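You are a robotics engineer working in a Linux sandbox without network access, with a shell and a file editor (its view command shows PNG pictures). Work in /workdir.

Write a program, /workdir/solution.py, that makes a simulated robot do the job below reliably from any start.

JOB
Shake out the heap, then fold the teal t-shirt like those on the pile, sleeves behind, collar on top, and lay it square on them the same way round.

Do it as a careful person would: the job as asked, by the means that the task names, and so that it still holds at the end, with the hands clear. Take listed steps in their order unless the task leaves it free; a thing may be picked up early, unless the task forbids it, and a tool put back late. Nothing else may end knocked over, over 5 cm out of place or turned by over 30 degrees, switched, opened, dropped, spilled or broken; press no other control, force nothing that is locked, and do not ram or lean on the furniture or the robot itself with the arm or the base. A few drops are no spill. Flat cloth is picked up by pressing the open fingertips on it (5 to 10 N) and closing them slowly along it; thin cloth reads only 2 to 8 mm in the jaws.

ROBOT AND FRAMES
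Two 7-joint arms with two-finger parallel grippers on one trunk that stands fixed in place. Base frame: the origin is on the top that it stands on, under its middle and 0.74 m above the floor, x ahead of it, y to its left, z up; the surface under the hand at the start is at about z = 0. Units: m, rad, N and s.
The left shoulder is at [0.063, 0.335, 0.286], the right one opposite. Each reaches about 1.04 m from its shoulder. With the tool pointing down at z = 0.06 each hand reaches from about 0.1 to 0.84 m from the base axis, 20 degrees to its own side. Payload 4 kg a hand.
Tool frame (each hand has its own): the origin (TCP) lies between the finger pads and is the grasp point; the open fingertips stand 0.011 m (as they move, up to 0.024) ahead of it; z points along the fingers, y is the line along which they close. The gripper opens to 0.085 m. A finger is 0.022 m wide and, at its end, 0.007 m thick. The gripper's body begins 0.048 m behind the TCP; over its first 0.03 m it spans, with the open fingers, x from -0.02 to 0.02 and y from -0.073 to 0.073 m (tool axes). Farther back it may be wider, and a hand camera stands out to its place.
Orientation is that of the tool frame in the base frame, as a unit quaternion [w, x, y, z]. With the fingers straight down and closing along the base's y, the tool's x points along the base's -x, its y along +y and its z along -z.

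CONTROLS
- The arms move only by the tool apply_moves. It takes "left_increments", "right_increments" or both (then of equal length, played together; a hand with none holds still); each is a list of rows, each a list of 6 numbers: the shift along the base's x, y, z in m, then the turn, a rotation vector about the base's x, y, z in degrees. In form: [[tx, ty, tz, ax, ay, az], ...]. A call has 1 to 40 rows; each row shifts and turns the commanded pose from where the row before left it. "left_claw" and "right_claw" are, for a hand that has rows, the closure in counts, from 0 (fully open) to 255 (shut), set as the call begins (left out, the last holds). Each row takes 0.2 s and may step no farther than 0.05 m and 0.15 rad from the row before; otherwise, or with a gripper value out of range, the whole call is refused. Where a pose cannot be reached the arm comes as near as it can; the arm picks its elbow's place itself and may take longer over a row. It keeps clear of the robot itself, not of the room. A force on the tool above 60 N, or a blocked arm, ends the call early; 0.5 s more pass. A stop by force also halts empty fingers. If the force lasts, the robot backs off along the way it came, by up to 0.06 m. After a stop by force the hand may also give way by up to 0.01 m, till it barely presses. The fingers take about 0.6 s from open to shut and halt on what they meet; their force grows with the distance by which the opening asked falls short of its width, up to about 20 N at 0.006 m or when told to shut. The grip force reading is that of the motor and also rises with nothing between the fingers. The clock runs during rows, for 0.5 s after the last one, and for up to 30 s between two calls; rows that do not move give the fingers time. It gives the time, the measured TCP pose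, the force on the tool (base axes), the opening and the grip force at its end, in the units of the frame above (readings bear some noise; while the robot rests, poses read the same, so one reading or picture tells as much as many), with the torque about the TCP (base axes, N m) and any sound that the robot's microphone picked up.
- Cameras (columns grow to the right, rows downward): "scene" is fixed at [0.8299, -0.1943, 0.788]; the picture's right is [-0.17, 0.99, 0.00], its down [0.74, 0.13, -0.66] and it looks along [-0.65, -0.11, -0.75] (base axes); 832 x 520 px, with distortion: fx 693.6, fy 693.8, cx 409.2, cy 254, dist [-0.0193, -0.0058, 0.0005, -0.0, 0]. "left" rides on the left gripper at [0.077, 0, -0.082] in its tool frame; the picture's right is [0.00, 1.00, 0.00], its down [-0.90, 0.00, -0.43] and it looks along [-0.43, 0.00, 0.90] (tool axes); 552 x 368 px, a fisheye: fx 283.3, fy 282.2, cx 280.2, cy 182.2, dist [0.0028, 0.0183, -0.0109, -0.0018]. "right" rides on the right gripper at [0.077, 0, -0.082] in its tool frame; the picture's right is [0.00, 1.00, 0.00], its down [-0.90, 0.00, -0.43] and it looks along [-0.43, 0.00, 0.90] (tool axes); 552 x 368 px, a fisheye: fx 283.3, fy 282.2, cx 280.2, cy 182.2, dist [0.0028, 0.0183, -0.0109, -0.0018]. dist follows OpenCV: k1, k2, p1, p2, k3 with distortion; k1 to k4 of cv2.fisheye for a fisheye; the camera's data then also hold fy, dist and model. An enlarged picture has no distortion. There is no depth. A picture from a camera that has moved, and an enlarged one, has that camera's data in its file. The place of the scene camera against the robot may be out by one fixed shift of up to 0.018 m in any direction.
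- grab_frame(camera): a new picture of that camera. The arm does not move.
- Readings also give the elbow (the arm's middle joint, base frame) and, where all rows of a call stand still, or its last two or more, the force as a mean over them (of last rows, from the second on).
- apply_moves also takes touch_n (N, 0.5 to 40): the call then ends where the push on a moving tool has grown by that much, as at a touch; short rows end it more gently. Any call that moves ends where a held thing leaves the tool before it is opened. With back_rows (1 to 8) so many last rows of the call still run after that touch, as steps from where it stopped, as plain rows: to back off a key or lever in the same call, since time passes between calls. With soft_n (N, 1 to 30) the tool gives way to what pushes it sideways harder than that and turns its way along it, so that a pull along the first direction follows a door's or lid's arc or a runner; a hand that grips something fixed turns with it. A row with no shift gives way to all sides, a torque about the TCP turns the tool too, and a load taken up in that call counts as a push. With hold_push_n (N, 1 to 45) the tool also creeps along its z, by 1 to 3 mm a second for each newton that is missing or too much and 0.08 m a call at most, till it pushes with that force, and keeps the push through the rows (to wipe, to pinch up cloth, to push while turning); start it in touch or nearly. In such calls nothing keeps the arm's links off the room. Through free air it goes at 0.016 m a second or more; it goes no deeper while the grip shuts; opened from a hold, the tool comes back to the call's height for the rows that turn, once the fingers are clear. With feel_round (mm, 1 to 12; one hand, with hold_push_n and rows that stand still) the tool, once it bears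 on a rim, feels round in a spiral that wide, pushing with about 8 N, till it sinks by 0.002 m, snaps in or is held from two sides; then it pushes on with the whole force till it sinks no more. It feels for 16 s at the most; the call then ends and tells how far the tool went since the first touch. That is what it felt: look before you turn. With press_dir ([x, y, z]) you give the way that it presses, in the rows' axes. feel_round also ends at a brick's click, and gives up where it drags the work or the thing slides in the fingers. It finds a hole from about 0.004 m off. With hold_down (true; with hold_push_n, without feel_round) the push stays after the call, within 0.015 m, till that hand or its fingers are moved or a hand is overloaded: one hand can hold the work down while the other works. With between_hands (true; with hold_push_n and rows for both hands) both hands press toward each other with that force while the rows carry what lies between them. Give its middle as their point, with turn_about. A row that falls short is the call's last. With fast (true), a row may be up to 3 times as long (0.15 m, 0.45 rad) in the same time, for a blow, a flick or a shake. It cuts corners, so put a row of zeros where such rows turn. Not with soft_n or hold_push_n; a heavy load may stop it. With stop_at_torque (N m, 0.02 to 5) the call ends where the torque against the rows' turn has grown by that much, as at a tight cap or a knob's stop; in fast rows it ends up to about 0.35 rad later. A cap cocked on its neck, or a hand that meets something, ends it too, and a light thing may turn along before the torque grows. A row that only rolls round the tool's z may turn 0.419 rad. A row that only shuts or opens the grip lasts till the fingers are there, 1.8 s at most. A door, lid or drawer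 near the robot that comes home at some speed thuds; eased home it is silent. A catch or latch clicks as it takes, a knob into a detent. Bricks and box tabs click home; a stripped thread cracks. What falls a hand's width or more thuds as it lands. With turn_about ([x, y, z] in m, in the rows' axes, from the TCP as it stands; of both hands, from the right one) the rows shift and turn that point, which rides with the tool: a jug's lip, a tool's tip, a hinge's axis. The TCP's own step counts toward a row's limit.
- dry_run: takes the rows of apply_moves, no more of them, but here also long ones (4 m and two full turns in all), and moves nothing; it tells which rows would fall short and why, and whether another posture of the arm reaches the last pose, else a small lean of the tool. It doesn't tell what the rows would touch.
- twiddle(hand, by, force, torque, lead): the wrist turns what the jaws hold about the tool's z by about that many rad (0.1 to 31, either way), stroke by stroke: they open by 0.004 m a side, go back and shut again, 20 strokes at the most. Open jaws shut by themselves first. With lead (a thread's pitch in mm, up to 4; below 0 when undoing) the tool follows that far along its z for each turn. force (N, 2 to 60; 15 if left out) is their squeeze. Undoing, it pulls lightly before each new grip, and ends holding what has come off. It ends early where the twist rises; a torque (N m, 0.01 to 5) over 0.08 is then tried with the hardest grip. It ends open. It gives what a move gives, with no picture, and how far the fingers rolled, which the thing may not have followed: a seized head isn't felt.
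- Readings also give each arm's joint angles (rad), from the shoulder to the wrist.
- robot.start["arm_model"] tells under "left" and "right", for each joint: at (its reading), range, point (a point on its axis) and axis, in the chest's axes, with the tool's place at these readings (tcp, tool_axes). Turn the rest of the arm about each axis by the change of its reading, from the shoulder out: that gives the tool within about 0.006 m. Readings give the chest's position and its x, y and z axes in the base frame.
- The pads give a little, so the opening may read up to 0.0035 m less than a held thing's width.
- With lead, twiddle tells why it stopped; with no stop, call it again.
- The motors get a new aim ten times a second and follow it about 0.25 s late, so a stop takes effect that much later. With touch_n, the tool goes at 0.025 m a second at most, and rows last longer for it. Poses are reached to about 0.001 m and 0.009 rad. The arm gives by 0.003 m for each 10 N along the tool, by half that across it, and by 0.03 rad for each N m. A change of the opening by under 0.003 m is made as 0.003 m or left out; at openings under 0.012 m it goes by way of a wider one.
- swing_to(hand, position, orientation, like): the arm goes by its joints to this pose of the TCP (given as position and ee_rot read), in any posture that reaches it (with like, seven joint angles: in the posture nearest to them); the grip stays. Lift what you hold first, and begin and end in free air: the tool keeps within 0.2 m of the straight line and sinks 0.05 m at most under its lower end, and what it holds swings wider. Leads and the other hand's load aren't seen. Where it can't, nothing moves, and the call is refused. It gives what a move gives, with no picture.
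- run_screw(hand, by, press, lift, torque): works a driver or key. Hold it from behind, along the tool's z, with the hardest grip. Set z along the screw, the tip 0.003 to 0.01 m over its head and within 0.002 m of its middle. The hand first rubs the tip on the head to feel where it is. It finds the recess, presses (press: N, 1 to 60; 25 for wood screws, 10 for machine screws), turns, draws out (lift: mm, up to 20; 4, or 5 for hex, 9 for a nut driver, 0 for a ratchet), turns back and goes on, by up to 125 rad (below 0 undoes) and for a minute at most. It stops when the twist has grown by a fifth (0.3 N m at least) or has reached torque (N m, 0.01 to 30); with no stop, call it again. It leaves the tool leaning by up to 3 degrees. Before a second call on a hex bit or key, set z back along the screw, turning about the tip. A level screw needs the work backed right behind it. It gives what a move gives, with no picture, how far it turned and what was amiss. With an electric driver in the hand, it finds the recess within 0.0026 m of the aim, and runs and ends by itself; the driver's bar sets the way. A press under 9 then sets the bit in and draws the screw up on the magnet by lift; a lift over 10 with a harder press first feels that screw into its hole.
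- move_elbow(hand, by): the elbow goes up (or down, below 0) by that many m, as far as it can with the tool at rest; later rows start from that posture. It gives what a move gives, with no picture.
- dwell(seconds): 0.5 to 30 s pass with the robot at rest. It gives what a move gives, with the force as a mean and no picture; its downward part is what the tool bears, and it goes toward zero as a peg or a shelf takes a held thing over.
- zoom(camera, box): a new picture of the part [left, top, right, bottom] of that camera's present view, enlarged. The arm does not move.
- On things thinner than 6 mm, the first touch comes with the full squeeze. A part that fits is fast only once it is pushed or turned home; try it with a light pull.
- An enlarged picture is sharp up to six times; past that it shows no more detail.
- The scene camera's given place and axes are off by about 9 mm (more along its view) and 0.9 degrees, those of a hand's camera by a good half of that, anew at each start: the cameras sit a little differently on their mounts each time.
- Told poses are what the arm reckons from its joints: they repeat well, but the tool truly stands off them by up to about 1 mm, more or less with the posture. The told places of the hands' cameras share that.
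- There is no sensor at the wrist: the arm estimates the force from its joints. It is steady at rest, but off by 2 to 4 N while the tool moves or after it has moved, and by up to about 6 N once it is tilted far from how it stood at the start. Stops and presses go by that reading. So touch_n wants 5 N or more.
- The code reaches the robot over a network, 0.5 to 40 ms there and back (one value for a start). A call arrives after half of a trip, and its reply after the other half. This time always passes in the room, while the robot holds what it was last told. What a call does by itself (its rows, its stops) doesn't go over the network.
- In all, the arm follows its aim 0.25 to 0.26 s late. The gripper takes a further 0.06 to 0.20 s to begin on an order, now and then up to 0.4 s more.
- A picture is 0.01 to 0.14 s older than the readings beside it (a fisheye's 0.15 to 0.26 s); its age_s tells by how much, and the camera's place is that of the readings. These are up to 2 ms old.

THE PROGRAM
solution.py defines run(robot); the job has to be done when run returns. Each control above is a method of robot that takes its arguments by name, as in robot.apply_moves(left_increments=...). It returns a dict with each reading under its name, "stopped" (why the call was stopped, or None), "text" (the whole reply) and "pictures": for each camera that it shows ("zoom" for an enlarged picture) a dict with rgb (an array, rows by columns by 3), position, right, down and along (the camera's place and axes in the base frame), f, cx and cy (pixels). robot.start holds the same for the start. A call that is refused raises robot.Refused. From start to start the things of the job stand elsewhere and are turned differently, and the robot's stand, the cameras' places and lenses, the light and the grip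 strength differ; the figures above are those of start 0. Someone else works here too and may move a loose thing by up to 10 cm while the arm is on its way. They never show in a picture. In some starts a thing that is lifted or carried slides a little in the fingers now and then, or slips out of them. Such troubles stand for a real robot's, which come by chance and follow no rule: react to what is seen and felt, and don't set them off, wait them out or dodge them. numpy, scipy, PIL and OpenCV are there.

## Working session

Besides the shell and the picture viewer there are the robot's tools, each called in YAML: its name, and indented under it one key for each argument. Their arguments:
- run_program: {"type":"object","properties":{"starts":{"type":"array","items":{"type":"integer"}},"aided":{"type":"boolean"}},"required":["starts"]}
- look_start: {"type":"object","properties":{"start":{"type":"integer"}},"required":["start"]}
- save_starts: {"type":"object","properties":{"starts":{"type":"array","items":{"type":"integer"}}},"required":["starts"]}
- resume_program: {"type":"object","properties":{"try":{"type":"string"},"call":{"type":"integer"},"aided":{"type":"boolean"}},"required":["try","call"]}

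Start 0 reads:
t: 0.0
left_position: [0.5429, -0.0203, 0.2946]
left_ee_rot: [0.0, 0.0, 1.0, 0.001]
left_ft_force: [0.0, 0.0, 0.0]
left_wrist_torque: [0.0, 0.0, 0.0]
left_finger_gap: 0.0851
left_gripper_force: 0.0
left_joint angles: [0.569, 0.744, -0.15, 0.81, 0.103, 1.595, 2.464]
left_elbow: [0.302, 0.1811, 0.5961]
right_position: [0.3925, -0.5329, 0.3643]
right_ee_rot: [0.0, 0.0, 1.0, 0.002]
right_ft_force: [0.0, 0.0, 0.0]
right_wrist_torque: [0.0, 0.0, 0.0]
right_finger_gap: 0.0851
right_gripper_force: 0.0
right_joint angles: [-0.11, 0.19, 0.557, 1.485, -0.103, 1.496, -2.477]
right_elbow: [0.142, -0.3448, 0.698]
chest position: [0.0, 0.0, 0.2857]
chest axes: [[1.0, 0.0, 0.0], [0.0, 1.0, 0.0], [0.0, 0.0, 1.0]]
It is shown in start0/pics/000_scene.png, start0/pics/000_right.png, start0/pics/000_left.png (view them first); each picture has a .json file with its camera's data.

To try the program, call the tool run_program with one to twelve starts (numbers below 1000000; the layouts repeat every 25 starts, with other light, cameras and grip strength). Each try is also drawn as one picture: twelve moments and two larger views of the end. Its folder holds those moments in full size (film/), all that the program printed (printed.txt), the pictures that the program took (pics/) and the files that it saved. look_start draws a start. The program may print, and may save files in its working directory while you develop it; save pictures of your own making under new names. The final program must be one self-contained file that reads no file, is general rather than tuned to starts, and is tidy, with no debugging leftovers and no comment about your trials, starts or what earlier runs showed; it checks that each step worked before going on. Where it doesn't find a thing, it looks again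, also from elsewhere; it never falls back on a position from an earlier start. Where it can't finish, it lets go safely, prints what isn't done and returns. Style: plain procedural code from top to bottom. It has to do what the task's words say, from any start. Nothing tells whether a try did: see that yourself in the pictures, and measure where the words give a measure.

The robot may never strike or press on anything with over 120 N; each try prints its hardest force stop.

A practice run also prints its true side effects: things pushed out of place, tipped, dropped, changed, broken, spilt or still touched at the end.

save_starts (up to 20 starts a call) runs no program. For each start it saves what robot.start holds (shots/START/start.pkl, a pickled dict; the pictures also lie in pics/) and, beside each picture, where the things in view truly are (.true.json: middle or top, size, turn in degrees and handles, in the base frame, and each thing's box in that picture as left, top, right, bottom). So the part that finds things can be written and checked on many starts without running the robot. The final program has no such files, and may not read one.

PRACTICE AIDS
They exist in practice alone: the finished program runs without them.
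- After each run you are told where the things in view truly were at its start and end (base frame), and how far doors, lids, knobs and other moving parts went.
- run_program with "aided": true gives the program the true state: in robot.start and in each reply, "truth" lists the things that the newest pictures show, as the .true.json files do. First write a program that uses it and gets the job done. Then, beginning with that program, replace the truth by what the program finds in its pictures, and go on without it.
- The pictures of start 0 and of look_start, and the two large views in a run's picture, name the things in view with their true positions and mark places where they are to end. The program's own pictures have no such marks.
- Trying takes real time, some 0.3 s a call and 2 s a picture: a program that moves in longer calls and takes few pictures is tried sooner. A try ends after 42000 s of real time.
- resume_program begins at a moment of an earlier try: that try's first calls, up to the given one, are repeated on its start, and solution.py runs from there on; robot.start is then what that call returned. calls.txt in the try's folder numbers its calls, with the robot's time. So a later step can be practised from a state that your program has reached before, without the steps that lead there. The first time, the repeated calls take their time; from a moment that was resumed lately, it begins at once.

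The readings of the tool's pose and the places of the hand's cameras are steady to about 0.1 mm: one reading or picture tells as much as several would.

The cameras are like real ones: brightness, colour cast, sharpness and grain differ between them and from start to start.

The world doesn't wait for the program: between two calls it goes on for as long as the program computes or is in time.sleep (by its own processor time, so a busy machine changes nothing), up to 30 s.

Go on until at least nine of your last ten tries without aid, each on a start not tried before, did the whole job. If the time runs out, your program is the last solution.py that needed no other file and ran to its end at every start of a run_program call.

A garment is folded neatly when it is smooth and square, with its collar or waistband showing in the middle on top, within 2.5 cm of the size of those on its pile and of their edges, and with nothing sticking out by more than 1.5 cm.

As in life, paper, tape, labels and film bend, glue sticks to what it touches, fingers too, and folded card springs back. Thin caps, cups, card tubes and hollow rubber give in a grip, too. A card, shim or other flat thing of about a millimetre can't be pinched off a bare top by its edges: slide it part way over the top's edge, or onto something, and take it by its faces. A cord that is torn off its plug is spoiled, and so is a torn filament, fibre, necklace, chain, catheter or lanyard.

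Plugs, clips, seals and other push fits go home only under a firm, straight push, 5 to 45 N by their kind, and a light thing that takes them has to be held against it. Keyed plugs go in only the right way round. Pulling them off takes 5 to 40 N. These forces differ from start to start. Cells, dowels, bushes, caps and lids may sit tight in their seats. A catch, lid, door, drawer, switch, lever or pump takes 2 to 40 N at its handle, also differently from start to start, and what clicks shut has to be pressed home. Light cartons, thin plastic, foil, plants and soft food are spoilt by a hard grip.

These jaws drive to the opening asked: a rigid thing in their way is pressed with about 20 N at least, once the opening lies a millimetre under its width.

```bash
cd /workdir && ls -laR . | head -50 && cat start0/pics/*.json; nproc; free -g; python3 -c "import sys; print(sys.version)"; pip list 2>/dev/null | head -80
```

```text
.:
total 16
drwxr-xr-x  4 agent agent 4096 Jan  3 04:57 .
drwxr-xr-x 22 root  root  4096 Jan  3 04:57 ..
drwxr-xr-x  2 agent agent 4096 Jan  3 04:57 pics
drwxr-xr-x  3 agent agent 4096 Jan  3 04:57 start0

./pics:
total 8
drwxr-xr-x 2 agent agent 4096 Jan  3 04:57 .
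drwxr-xr-x 4 agent agent 4096 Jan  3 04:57 ..

./start0:
total 12
drwxr-xr-x 3 agent agent 4096 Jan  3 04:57 .
drwxr-xr-x 4 agent agent 4096 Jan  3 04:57 ..
drwxr-xr-x 2 agent agent 4096 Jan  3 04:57 pics

./start0/pics:
total 1096
drwxr-xr-x 2 agent agent   4096 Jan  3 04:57 .
drwxr-xr-x 3 agent agent   4096 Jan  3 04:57 ..
-rw-r--r-- 1 agent agent    271 Jan  1  1970 000_left.json
-rw-r--r-- 1 agent agent 280080 Jan  1  1970 000_left.png
-rw-r--r-- 1 agent agent    273 Jan  1  1970 000_right.json
-rw-r--r-- 1 agent agent 263882 Jan  1  1970 000_right.png
-rw-r--r-- 1 agent agent    274 Jan  1  1970 000_scene.json
-rw-r--r-- 1 agent agent 549451 Jan  1  1970 000_scene.png
{"position": [0.4654, -0.0207, 0.3763], "right": [0.0003, 1.0, 0.0015], "down": [0.9023, -0.0009, 0.431], "along": [0.431, 0.0012, -0.9023], "f": 283.3, "cx": 280.2, "cy": 182.2, "fy": 282.2, "dist": [0.0028, 0.0183, -0.0109, -0.0018], "model": "fisheye", "age_s": 0.173}{"position": [0.3159, -0.5322, 0.4469], "right": [0.0006, 1.0, 0.0023], "down": [0.9026, -0.0015, 0.4305], "along": [0.4305, 0.0019, -0.9026], "f": 283.3, "cx": 280.2, "cy": 182.2, "fy": 282.2, "dist": [0.0028, 0.0183, -0.0109, -0.0018], "model": "fisheye", "age_s": 0.225}{"position": [0.8299, -0.1943, 0.788], "right": [-0.1697, 0.9855, 0.0], "down": [0.7399, 0.1274, -0.6605], "along": [-0.651, -0.1121, -0.7508], "f": 693.6, "cx": 409.2, "cy": 254.0, "fy": 693.8, "dist": [-0.0193, -0.0058, 0.0005, -0.0, 0], "model": "radial", "age_s": 0.043}2
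               total        used        free      shared  buff/cache   available
Mem:               3           0           3           0           0           3
Swap:              0           0           0
3.13.15 (main, Aug  5 2026, 12:25:43) [GCC 15.3.0]
```

View /workdir/start0/pics/000_scene.png

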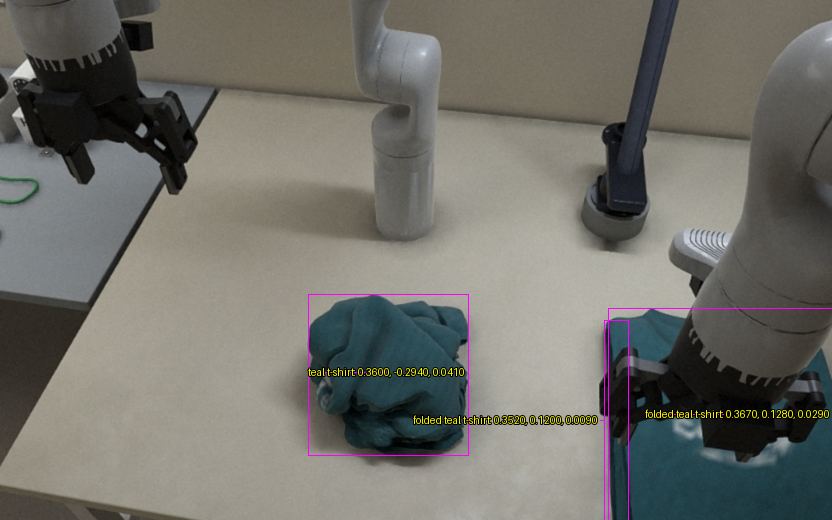

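View /workdir/start0/pics/000_right.png

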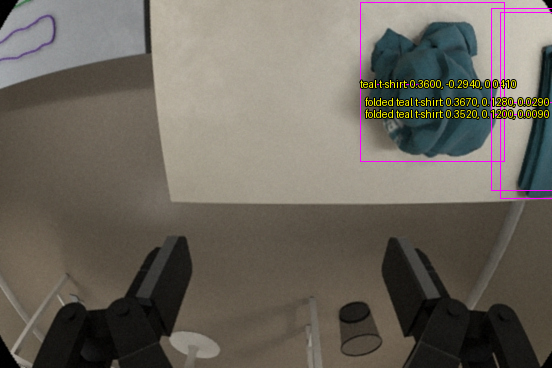

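View /workdir/start0/pics/000_left.png

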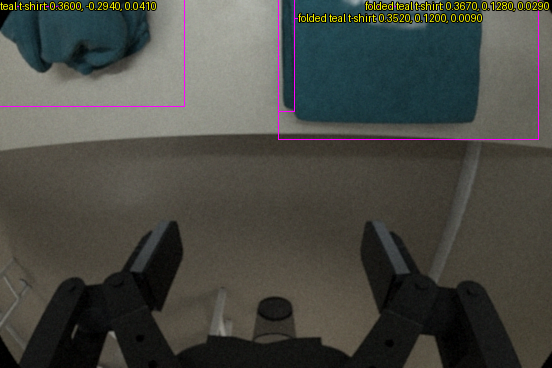

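save_starts:
  starts: [0,1,2,3,4,5,6,7,8,9,10,11]

```text
shots/0: start.pkl, pics/000_scene.true.json, pics/000_right.true.json, pics/000_left.true.json
shots/1: start.pkl, pics/000_scene.true.json, pics/000_right.true.json, pics/000_left.true.json
shots/2: start.pkl, pics/000_scene.true.json, pics/000_right.true.json, pics/000_left.true.json
shots/3: start.pkl, pics/000_scene.true.json, pics/000_right.true.json, pics/000_left.true.json
shots/4: start.pkl, pics/000_scene.true.json, pics/000_right.true.json, pics/000_left.true.json
shots/5: start.pkl, pics/000_scene.true.json, pics/000_right.true.json, pics/000_left.true.json
shots/6: start.pkl, pics/000_scene.true.json, pics/000_right.true.json, pics/000_left.true.json
shots/7: start.pkl, pics/000_scene.true.json, pics/000_right.true.json, pics/000_left.true.json
shots/8: start.pkl, pics/000_scene.true.json, pics/000_right.true.json, pics/000_left.true.json
shots/9: start.pkl, pics/000_scene.true.json, pics/000_right.true.json, pics/000_left.true.json
shots/10: start.pkl, pics/000_scene.true.json, pics/000_right.true.json, pics/000_left.true.json
shots/11: start.pkl, pics/000_scene.true.json, pics/000_right.true.json, pics/000_left.true.json
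```

look_start:
  start: 1

```text
t: 0.0
left_position: [0.5382, -0.0729, 0.2914]
left_ee_rot: [0.0, 0.0, 1.0, 0.0]
left_ft_force: [0.0, 0.0, 0.0]
left_wrist_torque: [0.0, 0.0, 0.0]
left_finger_gap: 0.0852
left_gripper_force: 0.1
left_joint angles: [0.717, 0.836, 0.07, 0.627, -0.052, 1.679, 2.464]
left_elbow: [0.299, 0.1279, 0.5669]
right_position: [0.3977, -0.4853, 0.3579]
right_ee_rot: [0.0, 0.0, 1.0, 0.0]
right_ft_force: [0.0, 0.0, 0.0]
right_wrist_torque: [0.0, 0.0, 0.0]
right_finger_gap: 0.0852
right_gripper_force: 0.0
right_joint angles: [0.175, 0.155, 0.731, 1.56, -0.105, 1.466, -2.581]
right_elbow: [0.1289, -0.3248, 0.7011]
chest position: [0.0, -0.0001, 0.286]
chest axes: [[1.0, 0.0, 0.0], [0.0, 1.0, 0.0], [0.0, 0.0, 1.0]]
pictures: runs/002_start1/pics/000_scene.png, runs/002_start1/pics/000_right.png, runs/002_start1/pics/000_left.png
```

```bash
cd /workdir && for i in 0 1 2 3; do cat shots/$i/pics/000_scene.true.json; echo; done; python3 -c "
import pickle
s=pickle.load(open('shots/0/start.pkl','rb'))
for k,v in s.items():
    if k!='pictures': print(k,':',v)
print({k:{a:(b if a!='rgb' else b.shape) for a,b in v.items()} for k,v in s['pictures'].items()})
"
python3 -c "
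import numpy, scipy, cv2, PIL
print(numpy.__version__, scipy.__version__, cv2.__version__, PIL.__version__)
help('modules')" 2>/dev/null | tail -80; which gcc g++ cc clang
python3 - <<'E'
from PIL import Image
W=Image.new('RGB',(3*624,4*390))
for i in range(12):
    W.paste(Image.open(f'/workdir/shots/{i}/pics/000_scene.png').resize((624,390)),(i%3*624,i//3*390))
W.save('/workdir/pics/m.png')
E
```

```text
{"time_s": 0.0, "things": [{"name": "teal t-shirt", "centre": [0.36, -0.294, 0.041], "corners": [[0.445, -0.359, 0.058], [0.424, -0.193, 0.008], [0.231, -0.219, 0.009], [0.289, -0.397, 0.009]], "top_z": 0.131, "own_corners": [[0.347, -0.199, 0.009], [0.382, -0.302, 0.001], [0.253, -0.208, 0.008], [0.424, -0.218, 0.001]], "lies_open": 0.12, "neck": [0.325, -0.4, 0.004], "box": [308, 294, 468, 455]}, {"name": "folded teal t-shirt", "centre": [0.367, 0.128, 0.029], "size": [0.286, 0.372, 0.02], "yaw": 93.0, "tilt": 0, "foot_top_z": [0.02, 0.039], "box": [608, 308, 839, 523]}, {"name": "folded teal t-shirt", "centre": [0.352, 0.12, 0.009], "size": [0.286, 0.372, 0.02], "yaw": 90.0, "tilt": 0, "foot_top_z": [-0.004, 0.022], "box": [604, 320, 628, 523]}]}
{"time_s": 0.0, "things": [{"name": "teal t-shirt", "centre": [0.36, -0.294, 0.041], "corners": [[0.445, -0.359, 0.058], [0.424, -0.193, 0.008], [0.231, -0.219, 0.009], [0.289, -0.397, 0.009]], "top_z": 0.131, "own_corners": [[0.347, -0.199, 0.009], [0.382, -0.302, 0.001], [0.253, -0.208, 0.008], [0.424, -0.218, 0.001]], "lies_open": 0.12, "neck": [0.325, -0.4, 0.004], "box": [253, 338, 455, 504]}, {"name": "folded teal t-shirt", "centre": [0.361, 0.111, 0.029], "size": [0.286, 0.372, 0.02], "yaw": 91.0, "tilt": 0, "foot_top_z": [0.02, 0.039], "box": [444, 206, 732, 391]}, {"name": "folded teal t-shirt", "centre": [0.344,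 0.106, 0.009], "size": [0.286, 0.372, 0.02], "yaw": 88.0, "tilt": 0, "foot_top_z": [-0.004, 0.022], "box": [439, 257, 724, 402]}]}
{"time_s": 0.0, "things": [{"name": "teal t-shirt", "centre": [-0.188, 0.038, 0.041], "corners": [[-0.202, 0.144, 0.058], [-0.304, 0.012, 0.008], [-0.15, -0.107, 0.009], [-0.066, 0.061, 0.009]], "top_z": 0.131, "own_corners": [[-0.246, -0.038, 0.009], [-0.198, 0.06, 0.001], [-0.173, -0.099, 0.008], [-0.287, 0.03, 0.001]], "lies_open": 0.12, "neck": [-0.088, 0.089, 0.004], "box": [250, 398, 392, 524]}]}
{"time_s": 0.0, "things": [{"name": "teal t-shirt", "centre": [-0.188, 0.038, 0.041], "corners": [[-0.202, 0.144, 0.058], [-0.304, 0.012, 0.008], [-0.15, -0.107, 0.009], [-0.066, 0.061, 0.009]], "top_z": 0.131, "own_corners": [[-0.246, -0.038, 0.009], [-0.198, 0.06, 0.001], [-0.173, -0.099, 0.008], [-0.287, 0.03, 0.001]], "lies_open": 0.12, "neck": [-0.088, 0.089, 0.004], "box": [532, 376, 708, 526]}]}
stopped : None
text : t: 0.0
left_position: [0.5429, -0.0203, 0.2946]
left_ee_rot: [0.0, 0.0, 1.0, 0.001]
left_ft_force: [0.0, 0.0, 0.0]
left_wrist_torque: [0.0, 0.0, 0.0]
left_finger_gap: 0.0851
left_gripper_force: 0.0
left_joint angles: [0.569, 0.744, -0.15, 0.81, 0.103, 1.595, 2.464]
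left_elbow: [0.302, 0.1811, 0.5961]
right_position: [0.3925, -0.5329, 0.3643]
right_ee_rot: [0.0, 0.0, 1.0, 0.002]
right_ft_force: [0.0, 0.0, 0.0]
right_wrist_torque: [0.0, 0.0, 0.0]
right_finger_gap: 0.0851
right_gripper_force: 0.0
right_joint angles: [-0.11, 0.19, 0.557, 1.485, -0.103, 1.496, -2.477]
right_elbow: [0.142, -0.3448, 0.698]
chest position: [0.0, 0.0, 0.2857]
chest axes: [[1.0, 0.0, 0.0], [0.0, 1.0, 0.0], [0.0, 0.0, 1.0]]
t : 0.0
left_position : [0.5429, -0.0203, 0.2946]
left_ee_rot : [0.0, 0.0, 1.0, 0.001]
left_ft_force : [0.0, 0.0, 0.0]
left_wrist_torque : [0.0, 0.0, 0.0]
left_finger_gap : 0.0851
left_gripper_force : 0.0
left_joint angles : [0.569, 0.744, -0.15, 0.81, 0.103, 1.595, 2.464]
left_elbow : [0.302, 0.1811, 0.5961]
right_position : [0.3925, -0.5329, 0.3643]
right_ee_rot : [0.0, 0.0, 1.0, 0.002]
right_ft_force : [0.0, 0.0, 0.0]
right_wrist_torque : [0.0, 0.0, 0.0]
right_finger_gap : 0.0851
right_gripper_force : 0.0
right_joint angles : [-0.11, 0.19, 0.557, 1.485, -0.103, 1.496, -2.477]
right_elbow : [0.142, -0.3448, 0.698]
chest position : [0.0, 0.0, 0.2857]
chest axes : [[1.0, 0.0, 0.0], [0.0, 1.0, 0.0], [0.0, 0.0, 1.0]]
arm_model : {'left': {'at': [0.5695, 0.74316, -0.14992, 0.81001, 0.10297, 1.59488, 2.46406], 'range': [[-3.05433, 3.05433], [-2.19911, 2.19911], [-3.05433, 3.05433], [0.03491, 2.53073], [-3.05433, 3.05433], [-2.04204, 2.04204], [-3.05433, 3.05433]], 'point': [[0.06, 0.33, -0.1283], [0.0629, 0.3345, 0.0], [0.1862, 0.2631, 0.155], [0.3021, 0.1814, 0.3105], [0.4604, 0.0458, 0.316], [0.5428, -0.0207, 0.3185], [0.5427, -0.0205, 0.151]], 'axis': [[0.0, 0.0, -1.0], [0.5393, 0.8421, 0.0], [0.5698, -0.3649, 0.7364], [0.6258, 0.7734, -0.101], [0.7786, -0.627, 0.0232], [0.6272, 0.7789, 0.0018], [0.0004, 0.002, -1.0]], 'slides': [False, False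, False, False, False, False, False], 'tcp': [0.5428, -0.0203, 0.009], 'tool_axes': [[-1.0, 0.0005, -0.0004], [0.0005, 1.0, 0.002], [0.0004, 0.002, -1.0]]}, 'right': {'at': [-0.10961, 0.19059, 0.55659, 1.48493, -0.1028, 1.49645, -2.47627], 'range': [[-3.05433, 3.05433], [-2.19911, 2.19911], [-3.05433, 3.05433], [0.03491, 2.53073], [-3.05433, 3.05433], [-2.04204, 2.04204], [-3.05433, 3.05433]], 'point': [[0.06, -0.33, -0.1283], [0.0594, -0.3353, 0.0], [0.0983, -0.346, 0.2066], [0.1418, -0.3454, 0.4125], [0.3092, -0.4687, 0.3961], [0.3923, -0.5338, 0.388], [0.3924, -0.5332, 0.2205]], 'axis': [[0.0, 0.0, 1.0], [0.1094, 0.994, 0.0], [-0.1883, 0.0207, -0.9819], [0.6085, 0.7872, -0.1001], [-0.7842, 0.6159, 0.076], [0.6178, 0.7863, 0.0023], [0.0, -0.0029, 1.0]], 'slides': [False, False, False, False, False, False, False], 'tcp': [0.3924, -0.5328, 0.0785], 'tool_axes': [[-1.0, 0.0006, 0.0], [0.0006, 1.0, 0.0029], [0.0, 0.0029, -1.0]]}}
{'scene': {'position': array([ 0.8299, -0.1943,  0.788 ]), 'right': array([-0.1697,  0.9855,  0.    ]), 'down': array([ 0.7399,  0.1274, -0.6605]), 'along': array([-0.651 , -0.1121, -0.7508]), 'f': 693.6, 'cx': 409.2, 'cy': 254.0, 'fy': 693.8, 'dist': array([-0.0193, -0.0058,  0.0005, -0.    ,  0.    ]), 'model': 'radial', 'age_s': 0.043, 'rgb': (520, 832, 3)}, 'right': {'position': array([ 0.3159, -0.5322,  0.4469]), 'right': array([6.0e-04, 1.0e+00, 2.3e-03]), 'down': array([ 0.9026, -0.0015,  0.4305]), 'along': array([ 0.4305,  0.0019, -0.9026]), 'f': 283.3, 'cx': 280.2, 'cy': 182.2, 'fy': 282.2, 'dist': array([ 0.0028,  0.0183, -0.0109, -0.0018]), 'model': 'fisheye', 'age_s': 0.225, 'rgb': (368, 552, 3)}, 'left': {'position': array([ 0.4654, -0.0207,  0.3763]), 'right': array([3.0e-04, 1.0e+00, 1.5e-03]), 'down': array([ 9.023e-01, -9.000e-04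,  4.310e-01]), 'along': array([ 0.431 ,  0.0012, -0.9023]), 'f': 283.3, 'cx': 280.2, 'cy': 182.2, 'fy': 282.2, 'dist': array([ 0.0028,  0.0183, -0.0109, -0.0018]), 'model': 'fisheye', 'age_s': 0.173, 'rgb': (368, 552, 3)}}
__future__          _string             fileinput           resource
__hello__           _strptime           fnmatch             rlcompleter
__phello__          _struct             fractions           robot_link
_abc                _suggestions        fsspec              runpy
_aix_support        _symtable           ftplib              sched
_android_support    _sysconfig          functools           scipy
_apple_support      _sysconfigdata__linux_x86_64-linux-gnu gc                  secrets
_ast                _testbuffer         genericpath         select
_asyncio            _testcapi           getopt              selectors
_bisect             _testclinic         getpass             shelve
_blake2             _testclinic_limited gettext             shlex
_bz2                _testexternalinspection glfw                shutil
_codecs             _testimportmultiple glob                signal
_codecs_cn          _testinternalcapi   graphlib            site
_codecs_hk          _testlimitedcapi    grp                 smtplib
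_codecs_iso2022     _testmultiphase     gzip                socket
_codecs_jp          _testsinglephase    hashlib             socketserver
_codecs_kr          _thread             heapq               sqlite3
_codecs_tw          _threading_local    hmac                sre_compile
_collections        _tokenize           html                sre_constants
_collections_abc    _tracemalloc        http                sre_parse
_colorize           _typing             idlelib             ssl
_compat_pickle      _uuid               imaplib             stat
_compression        _warnings           importlib           statistics
_contextvars        _weakref            importlib_resources string
_csv                _weakrefset         inspect             stringprep
_ctypes             _xxtestfuzz         io                  struct
_ctypes_test        _zoneinfo           ipaddress           subprocess
_curses             abc                 itertools           symtable
_curses_panel       absl                json                sys
_datetime           antigravity         keyword             sysconfig
_dbm                argparse            linecache           syslog
_decimal            array               locale              tabnanny
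_elementtree        ast                 logging             tarfile
_functools          asyncio             lzma                tempfile
_gdbm               atexit              mailbox             termios
_hashlib            base64              marshal             test
_heapq              bdb                 math                textwrap
_imp                binascii            mimetypes           this
_interpchannels     bisect              mmap                threading
_interpqueues       builtins            modulefinder        time
_interpreters       bz2                 mujoco              timeit
_io                 cProfile            multiprocessing     tkinter
_ios_support        calendar            netrc               token
_json               cmath               ntpath              tokenize
_locale             cmd                 nturl2path          tomllib
_lsprof             code                numbers             trace
_lzma               codecs              numpy               traceback
_markupbase         codeop              opcode              tracemalloc
_md5                collections         operator            tty
_multibytecodec     colorsys            optparse            turtle
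_multiprocessing    compileall          os                  turtledemo
_opcode             concurrent          pathlib             types
_opcode_metadata    configparser        pdb                 typing
_operator           contextlib          pickle              typing_extensions
_osx_support        contextvars         pickletools         unicodedata
_pickle             copy                pkgutil             unittest
_posixshmem         copyreg             platform            urllib
_posixsubprocess    csv                 plistlib            uuid
_py_abc             ctypes              poplib              venv
_pydatetime         curses              posix               warnings
_pydecimal          cv2                 posixpath           wave
_pyio               dataclasses         pprint              weakref
_pylong             datetime            profile             webbrowser
_pyrepl             dbm                 pstats              wsgiref
_queue              decimal             pty                 xml
_random             difflib             pwd                 xmlrpc
_sha1               dis                 py_compile          xxlimited
_sha2               doctest             pyclbr              xxlimited_35
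_sha3               email               pydoc               xxsubtype
_signal             encodings           pydoc_data          zipapp
_sitebuiltins       ensurepip           pyexpat             zipfile
_socket             enum                queue               zipimport
_sqlite3            errno               quopri              zipp
_sre                etils               random              zlib
_ssl                faulthandler        re                  zoneinfo

Enter any module name to get more help.  Or, type "modules spam" to search
for modules whose name or summary contain the string "spam".
which: no gcc in (/usr/local/sbin:/usr/local/bin:/usr/sbin:/usr/bin:/sbin:/bin)
which: no g++ in (/usr/local/sbin:/usr/local/bin:/usr/sbin:/usr/bin:/sbin:/bin)
which: no cc in (/usr/local/sbin:/usr/local/bin:/usr/sbin:/usr/bin:/sbin:/bin)
which: no clang in (/usr/local/sbin:/usr/local/bin:/usr/sbin:/usr/bin:/sbin:/bin)
```

View /workdir/pics/m.png

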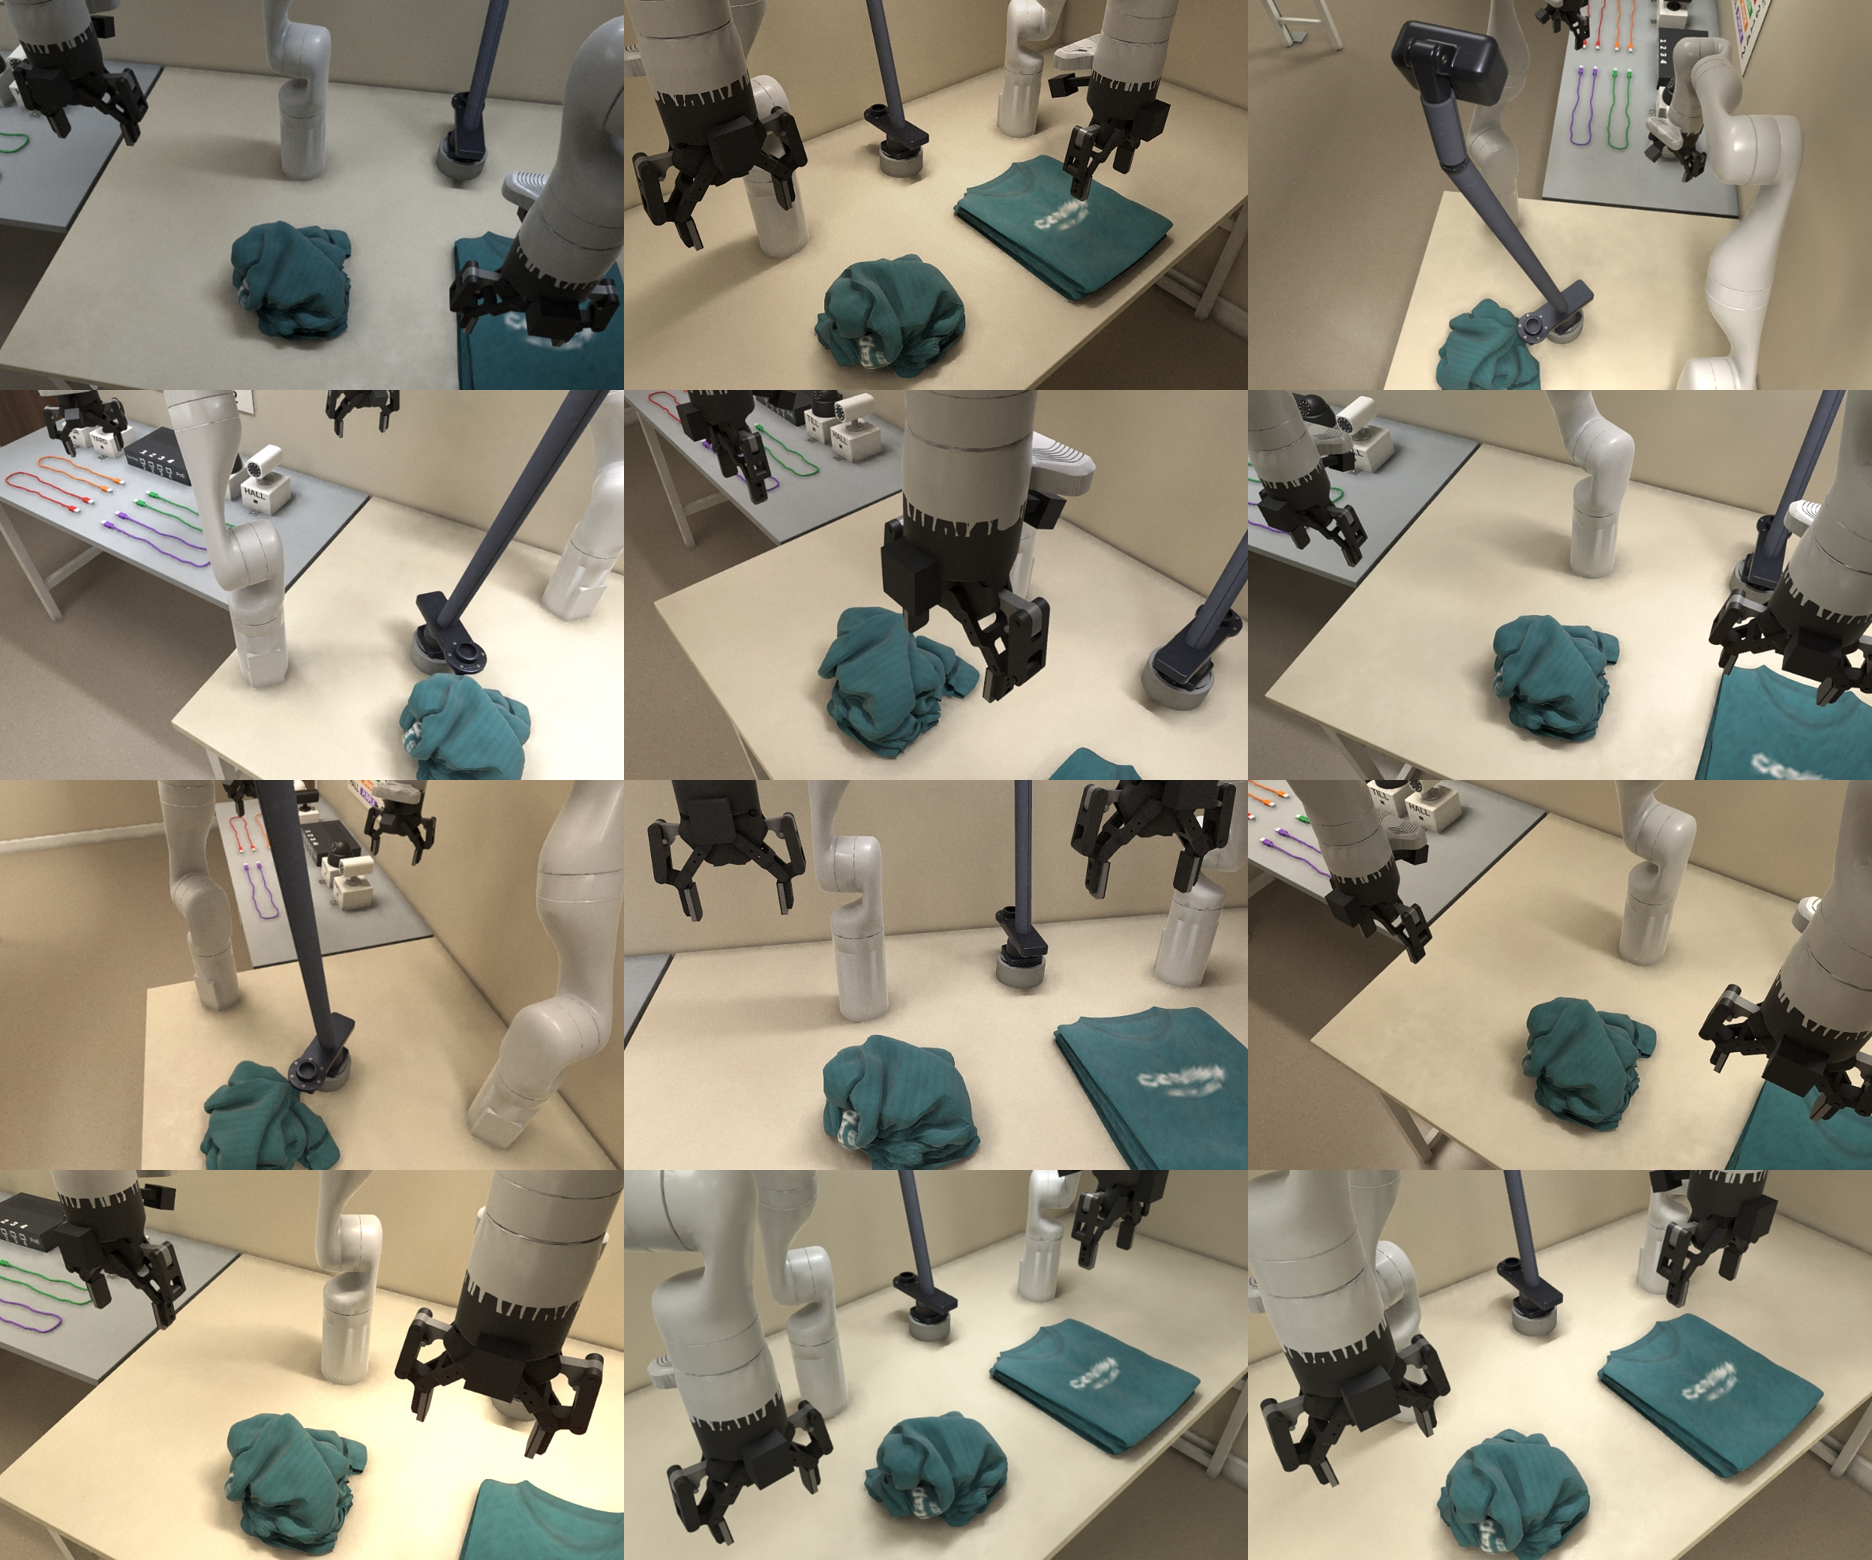

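save_starts:
  starts: [12,13,14,15,16,17,18,19,20,21,22,23,24,25,26,27,28,31,52,53]

```text
shots/12: start.pkl, pics/000_scene.true.json, pics/000_right.true.json, pics/000_left.true.json
shots/13: start.pkl, pics/000_scene.true.json, pics/000_right.true.json, pics/000_left.true.json
shots/14: start.pkl, pics/000_scene.true.json, pics/000_right.true.json, pics/000_left.true.json
shots/15: start.pkl, pics/000_scene.true.json, pics/000_right.true.json, pics/000_left.true.json
shots/16: start.pkl, pics/000_scene.true.json, pics/000_right.true.json, pics/000_left.true.json
shots/17: start.pkl, pics/000_scene.true.json, pics/000_right.true.json, pics/000_left.true.json
shots/18: start.pkl, pics/000_scene.true.json, pics/000_right.true.json, pics/000_left.true.json
shots/19: start.pkl, pics/000_scene.true.json, pics/000_right.true.json, pics/000_left.true.json
shots/20: start.pkl, pics/000_scene.true.json, pics/000_right.true.json, pics/000_left.true.json
shots/21: start.pkl, pics/000_scene.true.json, pics/000_right.true.json, pics/000_left.true.json
shots/22: start.pkl, pics/000_scene.true.json, pics/000_right.true.json, pics/000_left.true.json
shots/23: start.pkl, pics/000_scene.true.json, pics/000_right.true.json, pics/000_left.true.json
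shots/24: start.pkl, pics/000_scene.true.json, pics/000_right.true.json, pics/000_left.true.json
shots/25: start.pkl, pics/000_scene.true.json, pics/000_right.true.json, pics/000_left.true.json
shots/26: start.pkl, pics/000_scene.true.json, pics/000_right.true.json, pics/000_left.true.json
shots/27: start.pkl, pics/000_scene.true.json, pics/000_right.true.json, pics/000_left.true.json
shots/28: start.pkl, pics/000_scene.true.json, pics/000_right.true.json, pics/000_left.true.json
shots/31: start.pkl, pics/000_scene.true.json, pics/000_right.true.json, pics/000_left.true.json
shots/52: start.pkl, pics/000_scene.true.json, pics/000_right.true.json, pics/000_left.true.json
shots/53: start.pkl, pics/000_scene.true.json, pics/000_right.true.json, pics/000_left.true.json
```

```bash
cd /workdir && python3 - <<'E'
import json,glob,pickle,os
import numpy as np
from PIL import Image
ids=sorted(int(x) for x in os.listdir('shots'))
for i in ids:
    s=pickle.load(open(f'shots/{i}/start.pkl','rb'))
    th={}
    for c in ['scene','left','right']:
        for t in json.load(open(f'shots/{i}/pics/000_{c}.true.json'))['things']:
            th[(t['name'],tuple(t.get('centre',[])))]=t
    print(i,'cam',s['pictures']['scene']['position'],s['pictures']['scene']['f'],'L',s['left_position'],'R',s['right_position'])
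    for k,t in th.items():
        if 'shirt' in k[0]: print('     ',k,t.get('yaw'),t.get('neck'),t.get('size'))
W=Image.new('RGB',(4*480,5*300))
for n,i in enumerate(ids[12:]):
    W.paste(Image.open(f'/workdir/shots/{i}/pics/000_scene.png').resize((480,300)),(n%4*480,n//4*300))
W.save('/workdir/pics/m.png')
E
```

```text
0 cam [ 0.8299 -0.1943  0.788 ] 693.6 L [0.5429, -0.0203, 0.2946] R [0.3925, -0.5329, 0.3643]
      ('teal t-shirt', (0.36, -0.294, 0.041)) None [0.325, -0.4, 0.004] None
      ('folded teal t-shirt', (0.367, 0.128, 0.029)) 93.0 None [0.286, 0.372, 0.02]
      ('folded teal t-shirt', (0.352, 0.12, 0.009)) 90.0 None [0.286, 0.372, 0.02]
1 cam [ 0.7962 -0.5937  0.6682] 693.6 L [0.5382, -0.0729, 0.2914] R [0.3977, -0.4853, 0.3579]
      ('teal t-shirt', (0.36, -0.294, 0.041)) None [0.325, -0.4, 0.004] None
      ('folded teal t-shirt', (0.361, 0.111, 0.029)) 91.0 None [0.286, 0.372, 0.02]
      ('folded teal t-shirt', (0.344, 0.106, 0.009)) 88.0 None [0.286, 0.372, 0.02]
2 cam [-0.2978 -0.3872  1.1822] 688.3 L [0.4273, 0.5153, 0.3106] R [0.3708, 0.0628, 0.2529]
      ('teal t-shirt', (-0.188, 0.038, 0.041)) None [-0.088, 0.089, 0.004] None
3 cam [-0.4961  0.3551  0.7302] 631.9 L [0.4685, 0.5888, 0.2891] R [0.3731, 0.0498, 0.305]
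      ('teal t-shirt', (-0.188, 0.038, 0.041)) None [-0.088, 0.089, 0.004] None
4 cam [0.6689 0.126  0.7021] 693.6 L [0.4551, -0.0637, 0.3771] R [0.4261, -0.5244, 0.3071]
      ('teal t-shirt', (0.36, -0.294, 0.041)) None [0.325, -0.4, 0.004] None
      ('folded teal t-shirt', (0.366, 0.117, 0.029)) 91.0 None [0.286, 0.372, 0.02]
      ('folded teal t-shirt', (0.349, 0.112, 0.009)) 89.0 None [0.286, 0.372, 0.02]
5 cam [ 0.7955 -0.1186  0.8031] 693.6 L [0.4595, -0.0152, 0.3616] R [0.4288, -0.6181, 0.2764]
      ('teal t-shirt', (0.36, -0.294, 0.041)) None [0.325, -0.4, 0.004] None
      ('folded teal t-shirt', (0.37, 0.116, 0.029)) 91.0 None [0.286, 0.372, 0.02]
      ('folded teal t-shirt', (0.353, 0.112, 0.009)) 88.0 None [0.286, 0.372, 0.02]
6 cam [-0.4    -0.197   0.7236] 523.5 L [0.3945, 0.4295, 0.319] R [0.3744, 0.0384, 0.3188]
      ('teal t-shirt', (-0.188, 0.038, 0.041)) None [-0.088, 0.089, 0.004] None
7 cam [ 0.9282 -0.3416  0.573 ] 693.6 L [0.4566, -0.0542, 0.3828] R [0.3573, -0.456, 0.3476]
      ('teal t-shirt', (0.36, -0.294, 0.041)) None [0.325, -0.4, 0.004] None
      ('folded teal t-shirt', (0.364, 0.131, 0.029)) 92.0 None [0.286, 0.372, 0.02]
      ('folded teal t-shirt', (0.347, 0.126, 0.009)) 89.0 None [0.286, 0.372, 0.02]
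8 cam [ 0.7233 -0.0896  0.8066] 693.6 L [0.4569, -0.0508, 0.3746] R [0.4601, -0.5539, 0.2786]
      ('teal t-shirt', (0.36, -0.294, 0.041)) None [0.325, -0.4, 0.004] None
      ('folded teal t-shirt', (0.366, 0.119, 0.029)) 90.0 None [0.286, 0.372, 0.02]
      ('folded teal t-shirt', (0.349, 0.115, 0.009)) 88.0 None [0.286, 0.372, 0.02]
9 cam [ 0.7893 -0.0631  0.7113] 693.6 L [0.4558, -0.0597, 0.3828] R [0.4338, -0.4526, 0.3652]
      ('teal t-shirt', (0.36, -0.294, 0.041)) None [0.325, -0.4, 0.004] None
      ('folded teal t-shirt', (0.369, 0.116, 0.029)) 91.0 None [0.286, 0.372, 0.02]
      ('folded teal t-shirt', (0.352, 0.111, 0.009)) 88.0 None [0.286, 0.372, 0.02]
10 cam [ 0.8043 -0.6781  0.6851] 693.6 L [0.4555, -0.0619, 0.3827] R [0.4475, -0.5949, 0.2735]
      ('teal t-shirt', (0.36, -0.294, 0.041)) None [0.325, -0.4, 0.004] None
      ('folded teal t-shirt', (0.37, 0.115, 0.029)) 91.0 None [0.286, 0.372, 0.02]
      ('folded teal t-shirt', (0.353, 0.11, 0.009)) 89.0 None [0.286, 0.372, 0.02]
11 cam [ 0.7486 -0.5188  0.7264] 693.6 L [0.4551, -0.0667, 0.3827] R [0.4274, -0.4687, 0.3541]
      ('teal t-shirt', (0.36, -0.294, 0.041)) None [0.325, -0.4, 0.004] None
      ('folded teal t-shirt', (0.365, 0.14, 0.029)) 94.0 None [0.286, 0.372, 0.02]
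      ('folded teal t-shirt', (0.35, 0.131, 0.009)) 91.0 None [0.286, 0.372, 0.02]
12 cam [ 0.6858 -0.86    0.6027] 693.6 L [0.4586, -0.0252, 0.3658] R [0.4111, -0.5895, 0.3109]
      ('teal t-shirt', (0.36, -0.294, 0.041)) None [0.325, -0.4, 0.004] None
      ('folded teal t-shirt', (0.358, 0.091, 0.029)) 96.0 None [0.286, 0.372, 0.02]
      ('folded teal t-shirt', (0.344, 0.08, 0.009)) 93.0 None [0.286, 0.372, 0.02]
13 cam [ 0.1306 -0.8188  0.688 ] 693.6 L [0.4573, -0.0417, 0.3822] R [0.3632, -0.5109, 0.3816]
      ('teal t-shirt', (0.36, -0.294, 0.041)) None [0.325, -0.4, 0.004] None
      ('folded teal t-shirt', (0.362, 0.13, 0.029)) 87.0 None [0.286, 0.372, 0.02]
      ('folded teal t-shirt', (0.345, 0.13, 0.009)) 85.0 None [0.286, 0.372, 0.02]
14 cam [ 0.1521 -0.7982  0.64  ] 693.6 L [0.4521, -0.0837, 0.3347] R [0.4158, -0.4744, 0.3]
      ('teal t-shirt', (0.36, -0.294, 0.041)) None [0.325, -0.4, 0.004] None
      ('folded teal t-shirt', (0.37, 0.128, 0.029)) 93.0 None [0.286, 0.372, 0.02]
      ('folded teal t-shirt', (0.354, 0.121, 0.009)) 90.0 None [0.286, 0.372, 0.02]
15 cam [ 0.7362 -0.7256  0.6158] 693.6 L [0.4555, -0.0597, 0.3823] R [0.4653, -0.5032, 0.3383]
      ('teal t-shirt', (0.36, -0.294, 0.041)) None [0.325, -0.4, 0.004] None
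      ('folded teal t-shirt', (0.361, 0.132, 0.029)) 90.0 None [0.286, 0.372, 0.02]
      ('folded teal t-shirt', (0.344, 0.129, 0.009)) 87.0 None [0.286, 0.372, 0.02]
16 cam [ 0.8179 -0.5507  0.6133] 693.6 L [0.4566, -0.0538, 0.3826] R [0.4139, -0.4376, 0.3232]
      ('teal t-shirt', (0.36, -0.294, 0.041)) None [0.325, -0.4, 0.004] None
      ('folded teal t-shirt', (0.364, 0.066, 0.029)) 90.0 None [0.286, 0.372, 0.02]
      ('folded teal t-shirt', (0.347, 0.063, 0.009)) 88.0 None [0.286, 0.372, 0.02]
17 cam [ 0.1514 -0.7974  0.6447] 693.6 L [0.5435, -0.0219, 0.2896] R [0.4047, -0.4794, 0.3766]
      ('teal t-shirt', (0.36, -0.294, 0.041)) None [0.325, -0.4, 0.004] None
      ('folded teal t-shirt', (0.366, 0.124, 0.029)) 89.0 None [0.286, 0.372, 0.02]
      ('folded teal t-shirt', (0.349, 0.122, 0.009)) 87.0 None [0.286, 0.372, 0.02]
18 cam [-0.3401  0.7298  0.6838] 569.6 L [0.4397, 0.6106, 0.2744] R [0.3718, 0.0598, 0.2957]
      ('teal t-shirt', (-0.188, 0.038, 0.041)) None [-0.088, 0.089, 0.004] None
19 cam [ 0.7859 -0.4378  0.628 ] 693.6 L [0.4517, -0.0851, 0.2526] R [0.367, -0.4463, 0.3511]
      ('teal t-shirt', (0.36, -0.294, 0.041)) None [0.325, -0.4, 0.004] None
      ('folded teal t-shirt', (0.363, 0.137, 0.029)) 91.0 None [0.286, 0.372, 0.02]
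      ('folded teal t-shirt', (0.345, 0.132, 0.009)) 89.0 None [0.286, 0.372, 0.02]
20 cam [ 0.835  -0.8603  0.9405] 693.6 L [0.4535, -0.0743, 0.3641] R [0.3688, -0.4951, 0.3452]
      ('teal t-shirt', (0.36, -0.294, 0.041)) None [0.325, -0.4, 0.004] None
      ('folded teal t-shirt', (0.362, 0.11, 0.029)) 94.0 None [0.286, 0.372, 0.02]
      ('folded teal t-shirt', (0.346, 0.101, 0.009)) 91.0 None [0.286, 0.372, 0.02]
21 cam [ 0.7936 -0.3334  0.6617] 693.6 L [0.3688, -0.0738, 0.3268] R [0.363, -0.5118, 0.3445]
      ('teal t-shirt', (0.36, -0.294, 0.041)) None [0.325, -0.4, 0.004] None
      ('folded teal t-shirt', (0.367, 0.144, 0.029)) 93.0 None [0.286, 0.372, 0.02]
      ('folded teal t-shirt', (0.352, 0.137, 0.009)) 90.0 None [0.286, 0.372, 0.02]
22 cam [0.7975 0.1354 0.6511] 693.6 L [0.5428, -0.0137, 0.285] R [0.425, -0.4927, 0.3018]
      ('teal t-shirt', (0.36, -0.294, 0.041)) None [0.325, -0.4, 0.004] None
      ('folded teal t-shirt', (0.361, 0.126, 0.029)) 91.0 None [0.286, 0.372, 0.02]
      ('folded teal t-shirt', (0.344, 0.121, 0.009)) 89.0 None [0.286, 0.372, 0.02]
23 cam [ 0.7431 -0.3088  0.7675] 693.6 L [0.4507, -0.0913, 0.31] R [0.4177, -0.4946, 0.3809]
      ('teal t-shirt', (0.36, -0.294, 0.041)) None [0.325, -0.4, 0.004] None
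      ('folded teal t-shirt', (0.361, 0.126, 0.029)) 91.0 None [0.286, 0.372, 0.02]
      ('folded teal t-shirt', (0.344, 0.121, 0.009)) 89.0 None [0.286, 0.372, 0.02]
24 cam [ 0.8023 -0.0152  0.7131] 693.6 L [0.4588, -0.0274, 0.3822] R [0.4411, -0.4856, 0.2989]
      ('teal t-shirt', (0.36, -0.294, 0.041)) None [0.325, -0.4, 0.004] None
      ('folded teal t-shirt', (0.361, 0.126, 0.029)) 91.0 None [0.286, 0.372, 0.02]
      ('folded teal t-shirt', (0.344, 0.121, 0.009)) 89.0 None [0.286, 0.372, 0.02]
25 cam [ 0.7528 -0.4278  0.8118] 693.6 L [0.4569, -0.0502, 0.382] R [0.4113, -0.5464, 0.2865]
      ('teal t-shirt', (0.36, -0.294, 0.041)) None [0.325, -0.4, 0.004] None
      ('folded teal t-shirt', (0.367, 0.128, 0.029)) 93.0 None [0.286, 0.372, 0.02]
      ('folded teal t-shirt', (0.352, 0.12, 0.009)) 90.0 None [0.286, 0.372, 0.02]
26 cam [ 0.2341 -0.9232  0.7044] 693.6 L [0.543, -0.0171, 0.3073] R [0.4254, -0.6202, 0.2956]
      ('teal t-shirt', (0.36, -0.294, 0.041)) None [0.325, -0.4, 0.004] None
      ('folded teal t-shirt', (0.361, 0.111, 0.029)) 91.0 None [0.286, 0.372, 0.02]
      ('folded teal t-shirt', (0.344, 0.106, 0.009)) 88.0 None [0.286, 0.372, 0.02]
27 cam [-0.2856 -0.2626  0.798 ] 510.3 L [0.4518, 0.6019, 0.2899] R [0.373, 0.0537, 0.2817]
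      ('teal t-shirt', (-0.188, 0.038, 0.041)) None [-0.088, 0.089, 0.004] None
28 cam [-0.2412 -0.3185  0.7796] 534.3 L [0.3835, 0.5662, 0.3124] R [0.3691, 0.0739, 0.2987]
      ('teal t-shirt', (-0.188, 0.038, 0.041)) None [-0.088, 0.089, 0.004] None
31 cam [-0.2502 -0.2824  0.8022] 545.4 L [0.4212, 0.477, 0.2876] R [0.3705, 0.0674, 0.2971]
      ('teal t-shirt', (-0.188, 0.038, 0.041)) None [-0.088, 0.089, 0.004] None
52 cam [-0.4971  0.4639  0.6865] 642.6 L [0.4945, 0.5842, 0.2797] R [0.3741, 0.0401, 0.3438]
      ('teal t-shirt', (-0.188, 0.038, 0.041)) None [-0.088, 0.089, 0.004] None
53 cam [-0.1889 -0.3684  0.775 ] 554.4 L [0.355, 0.517, 0.3505] R [0.3713, 0.0605, 0.3272]
      ('teal t-shirt', (-0.188, 0.038, 0.041)) None [-0.088, 0.089, 0.004] None
```

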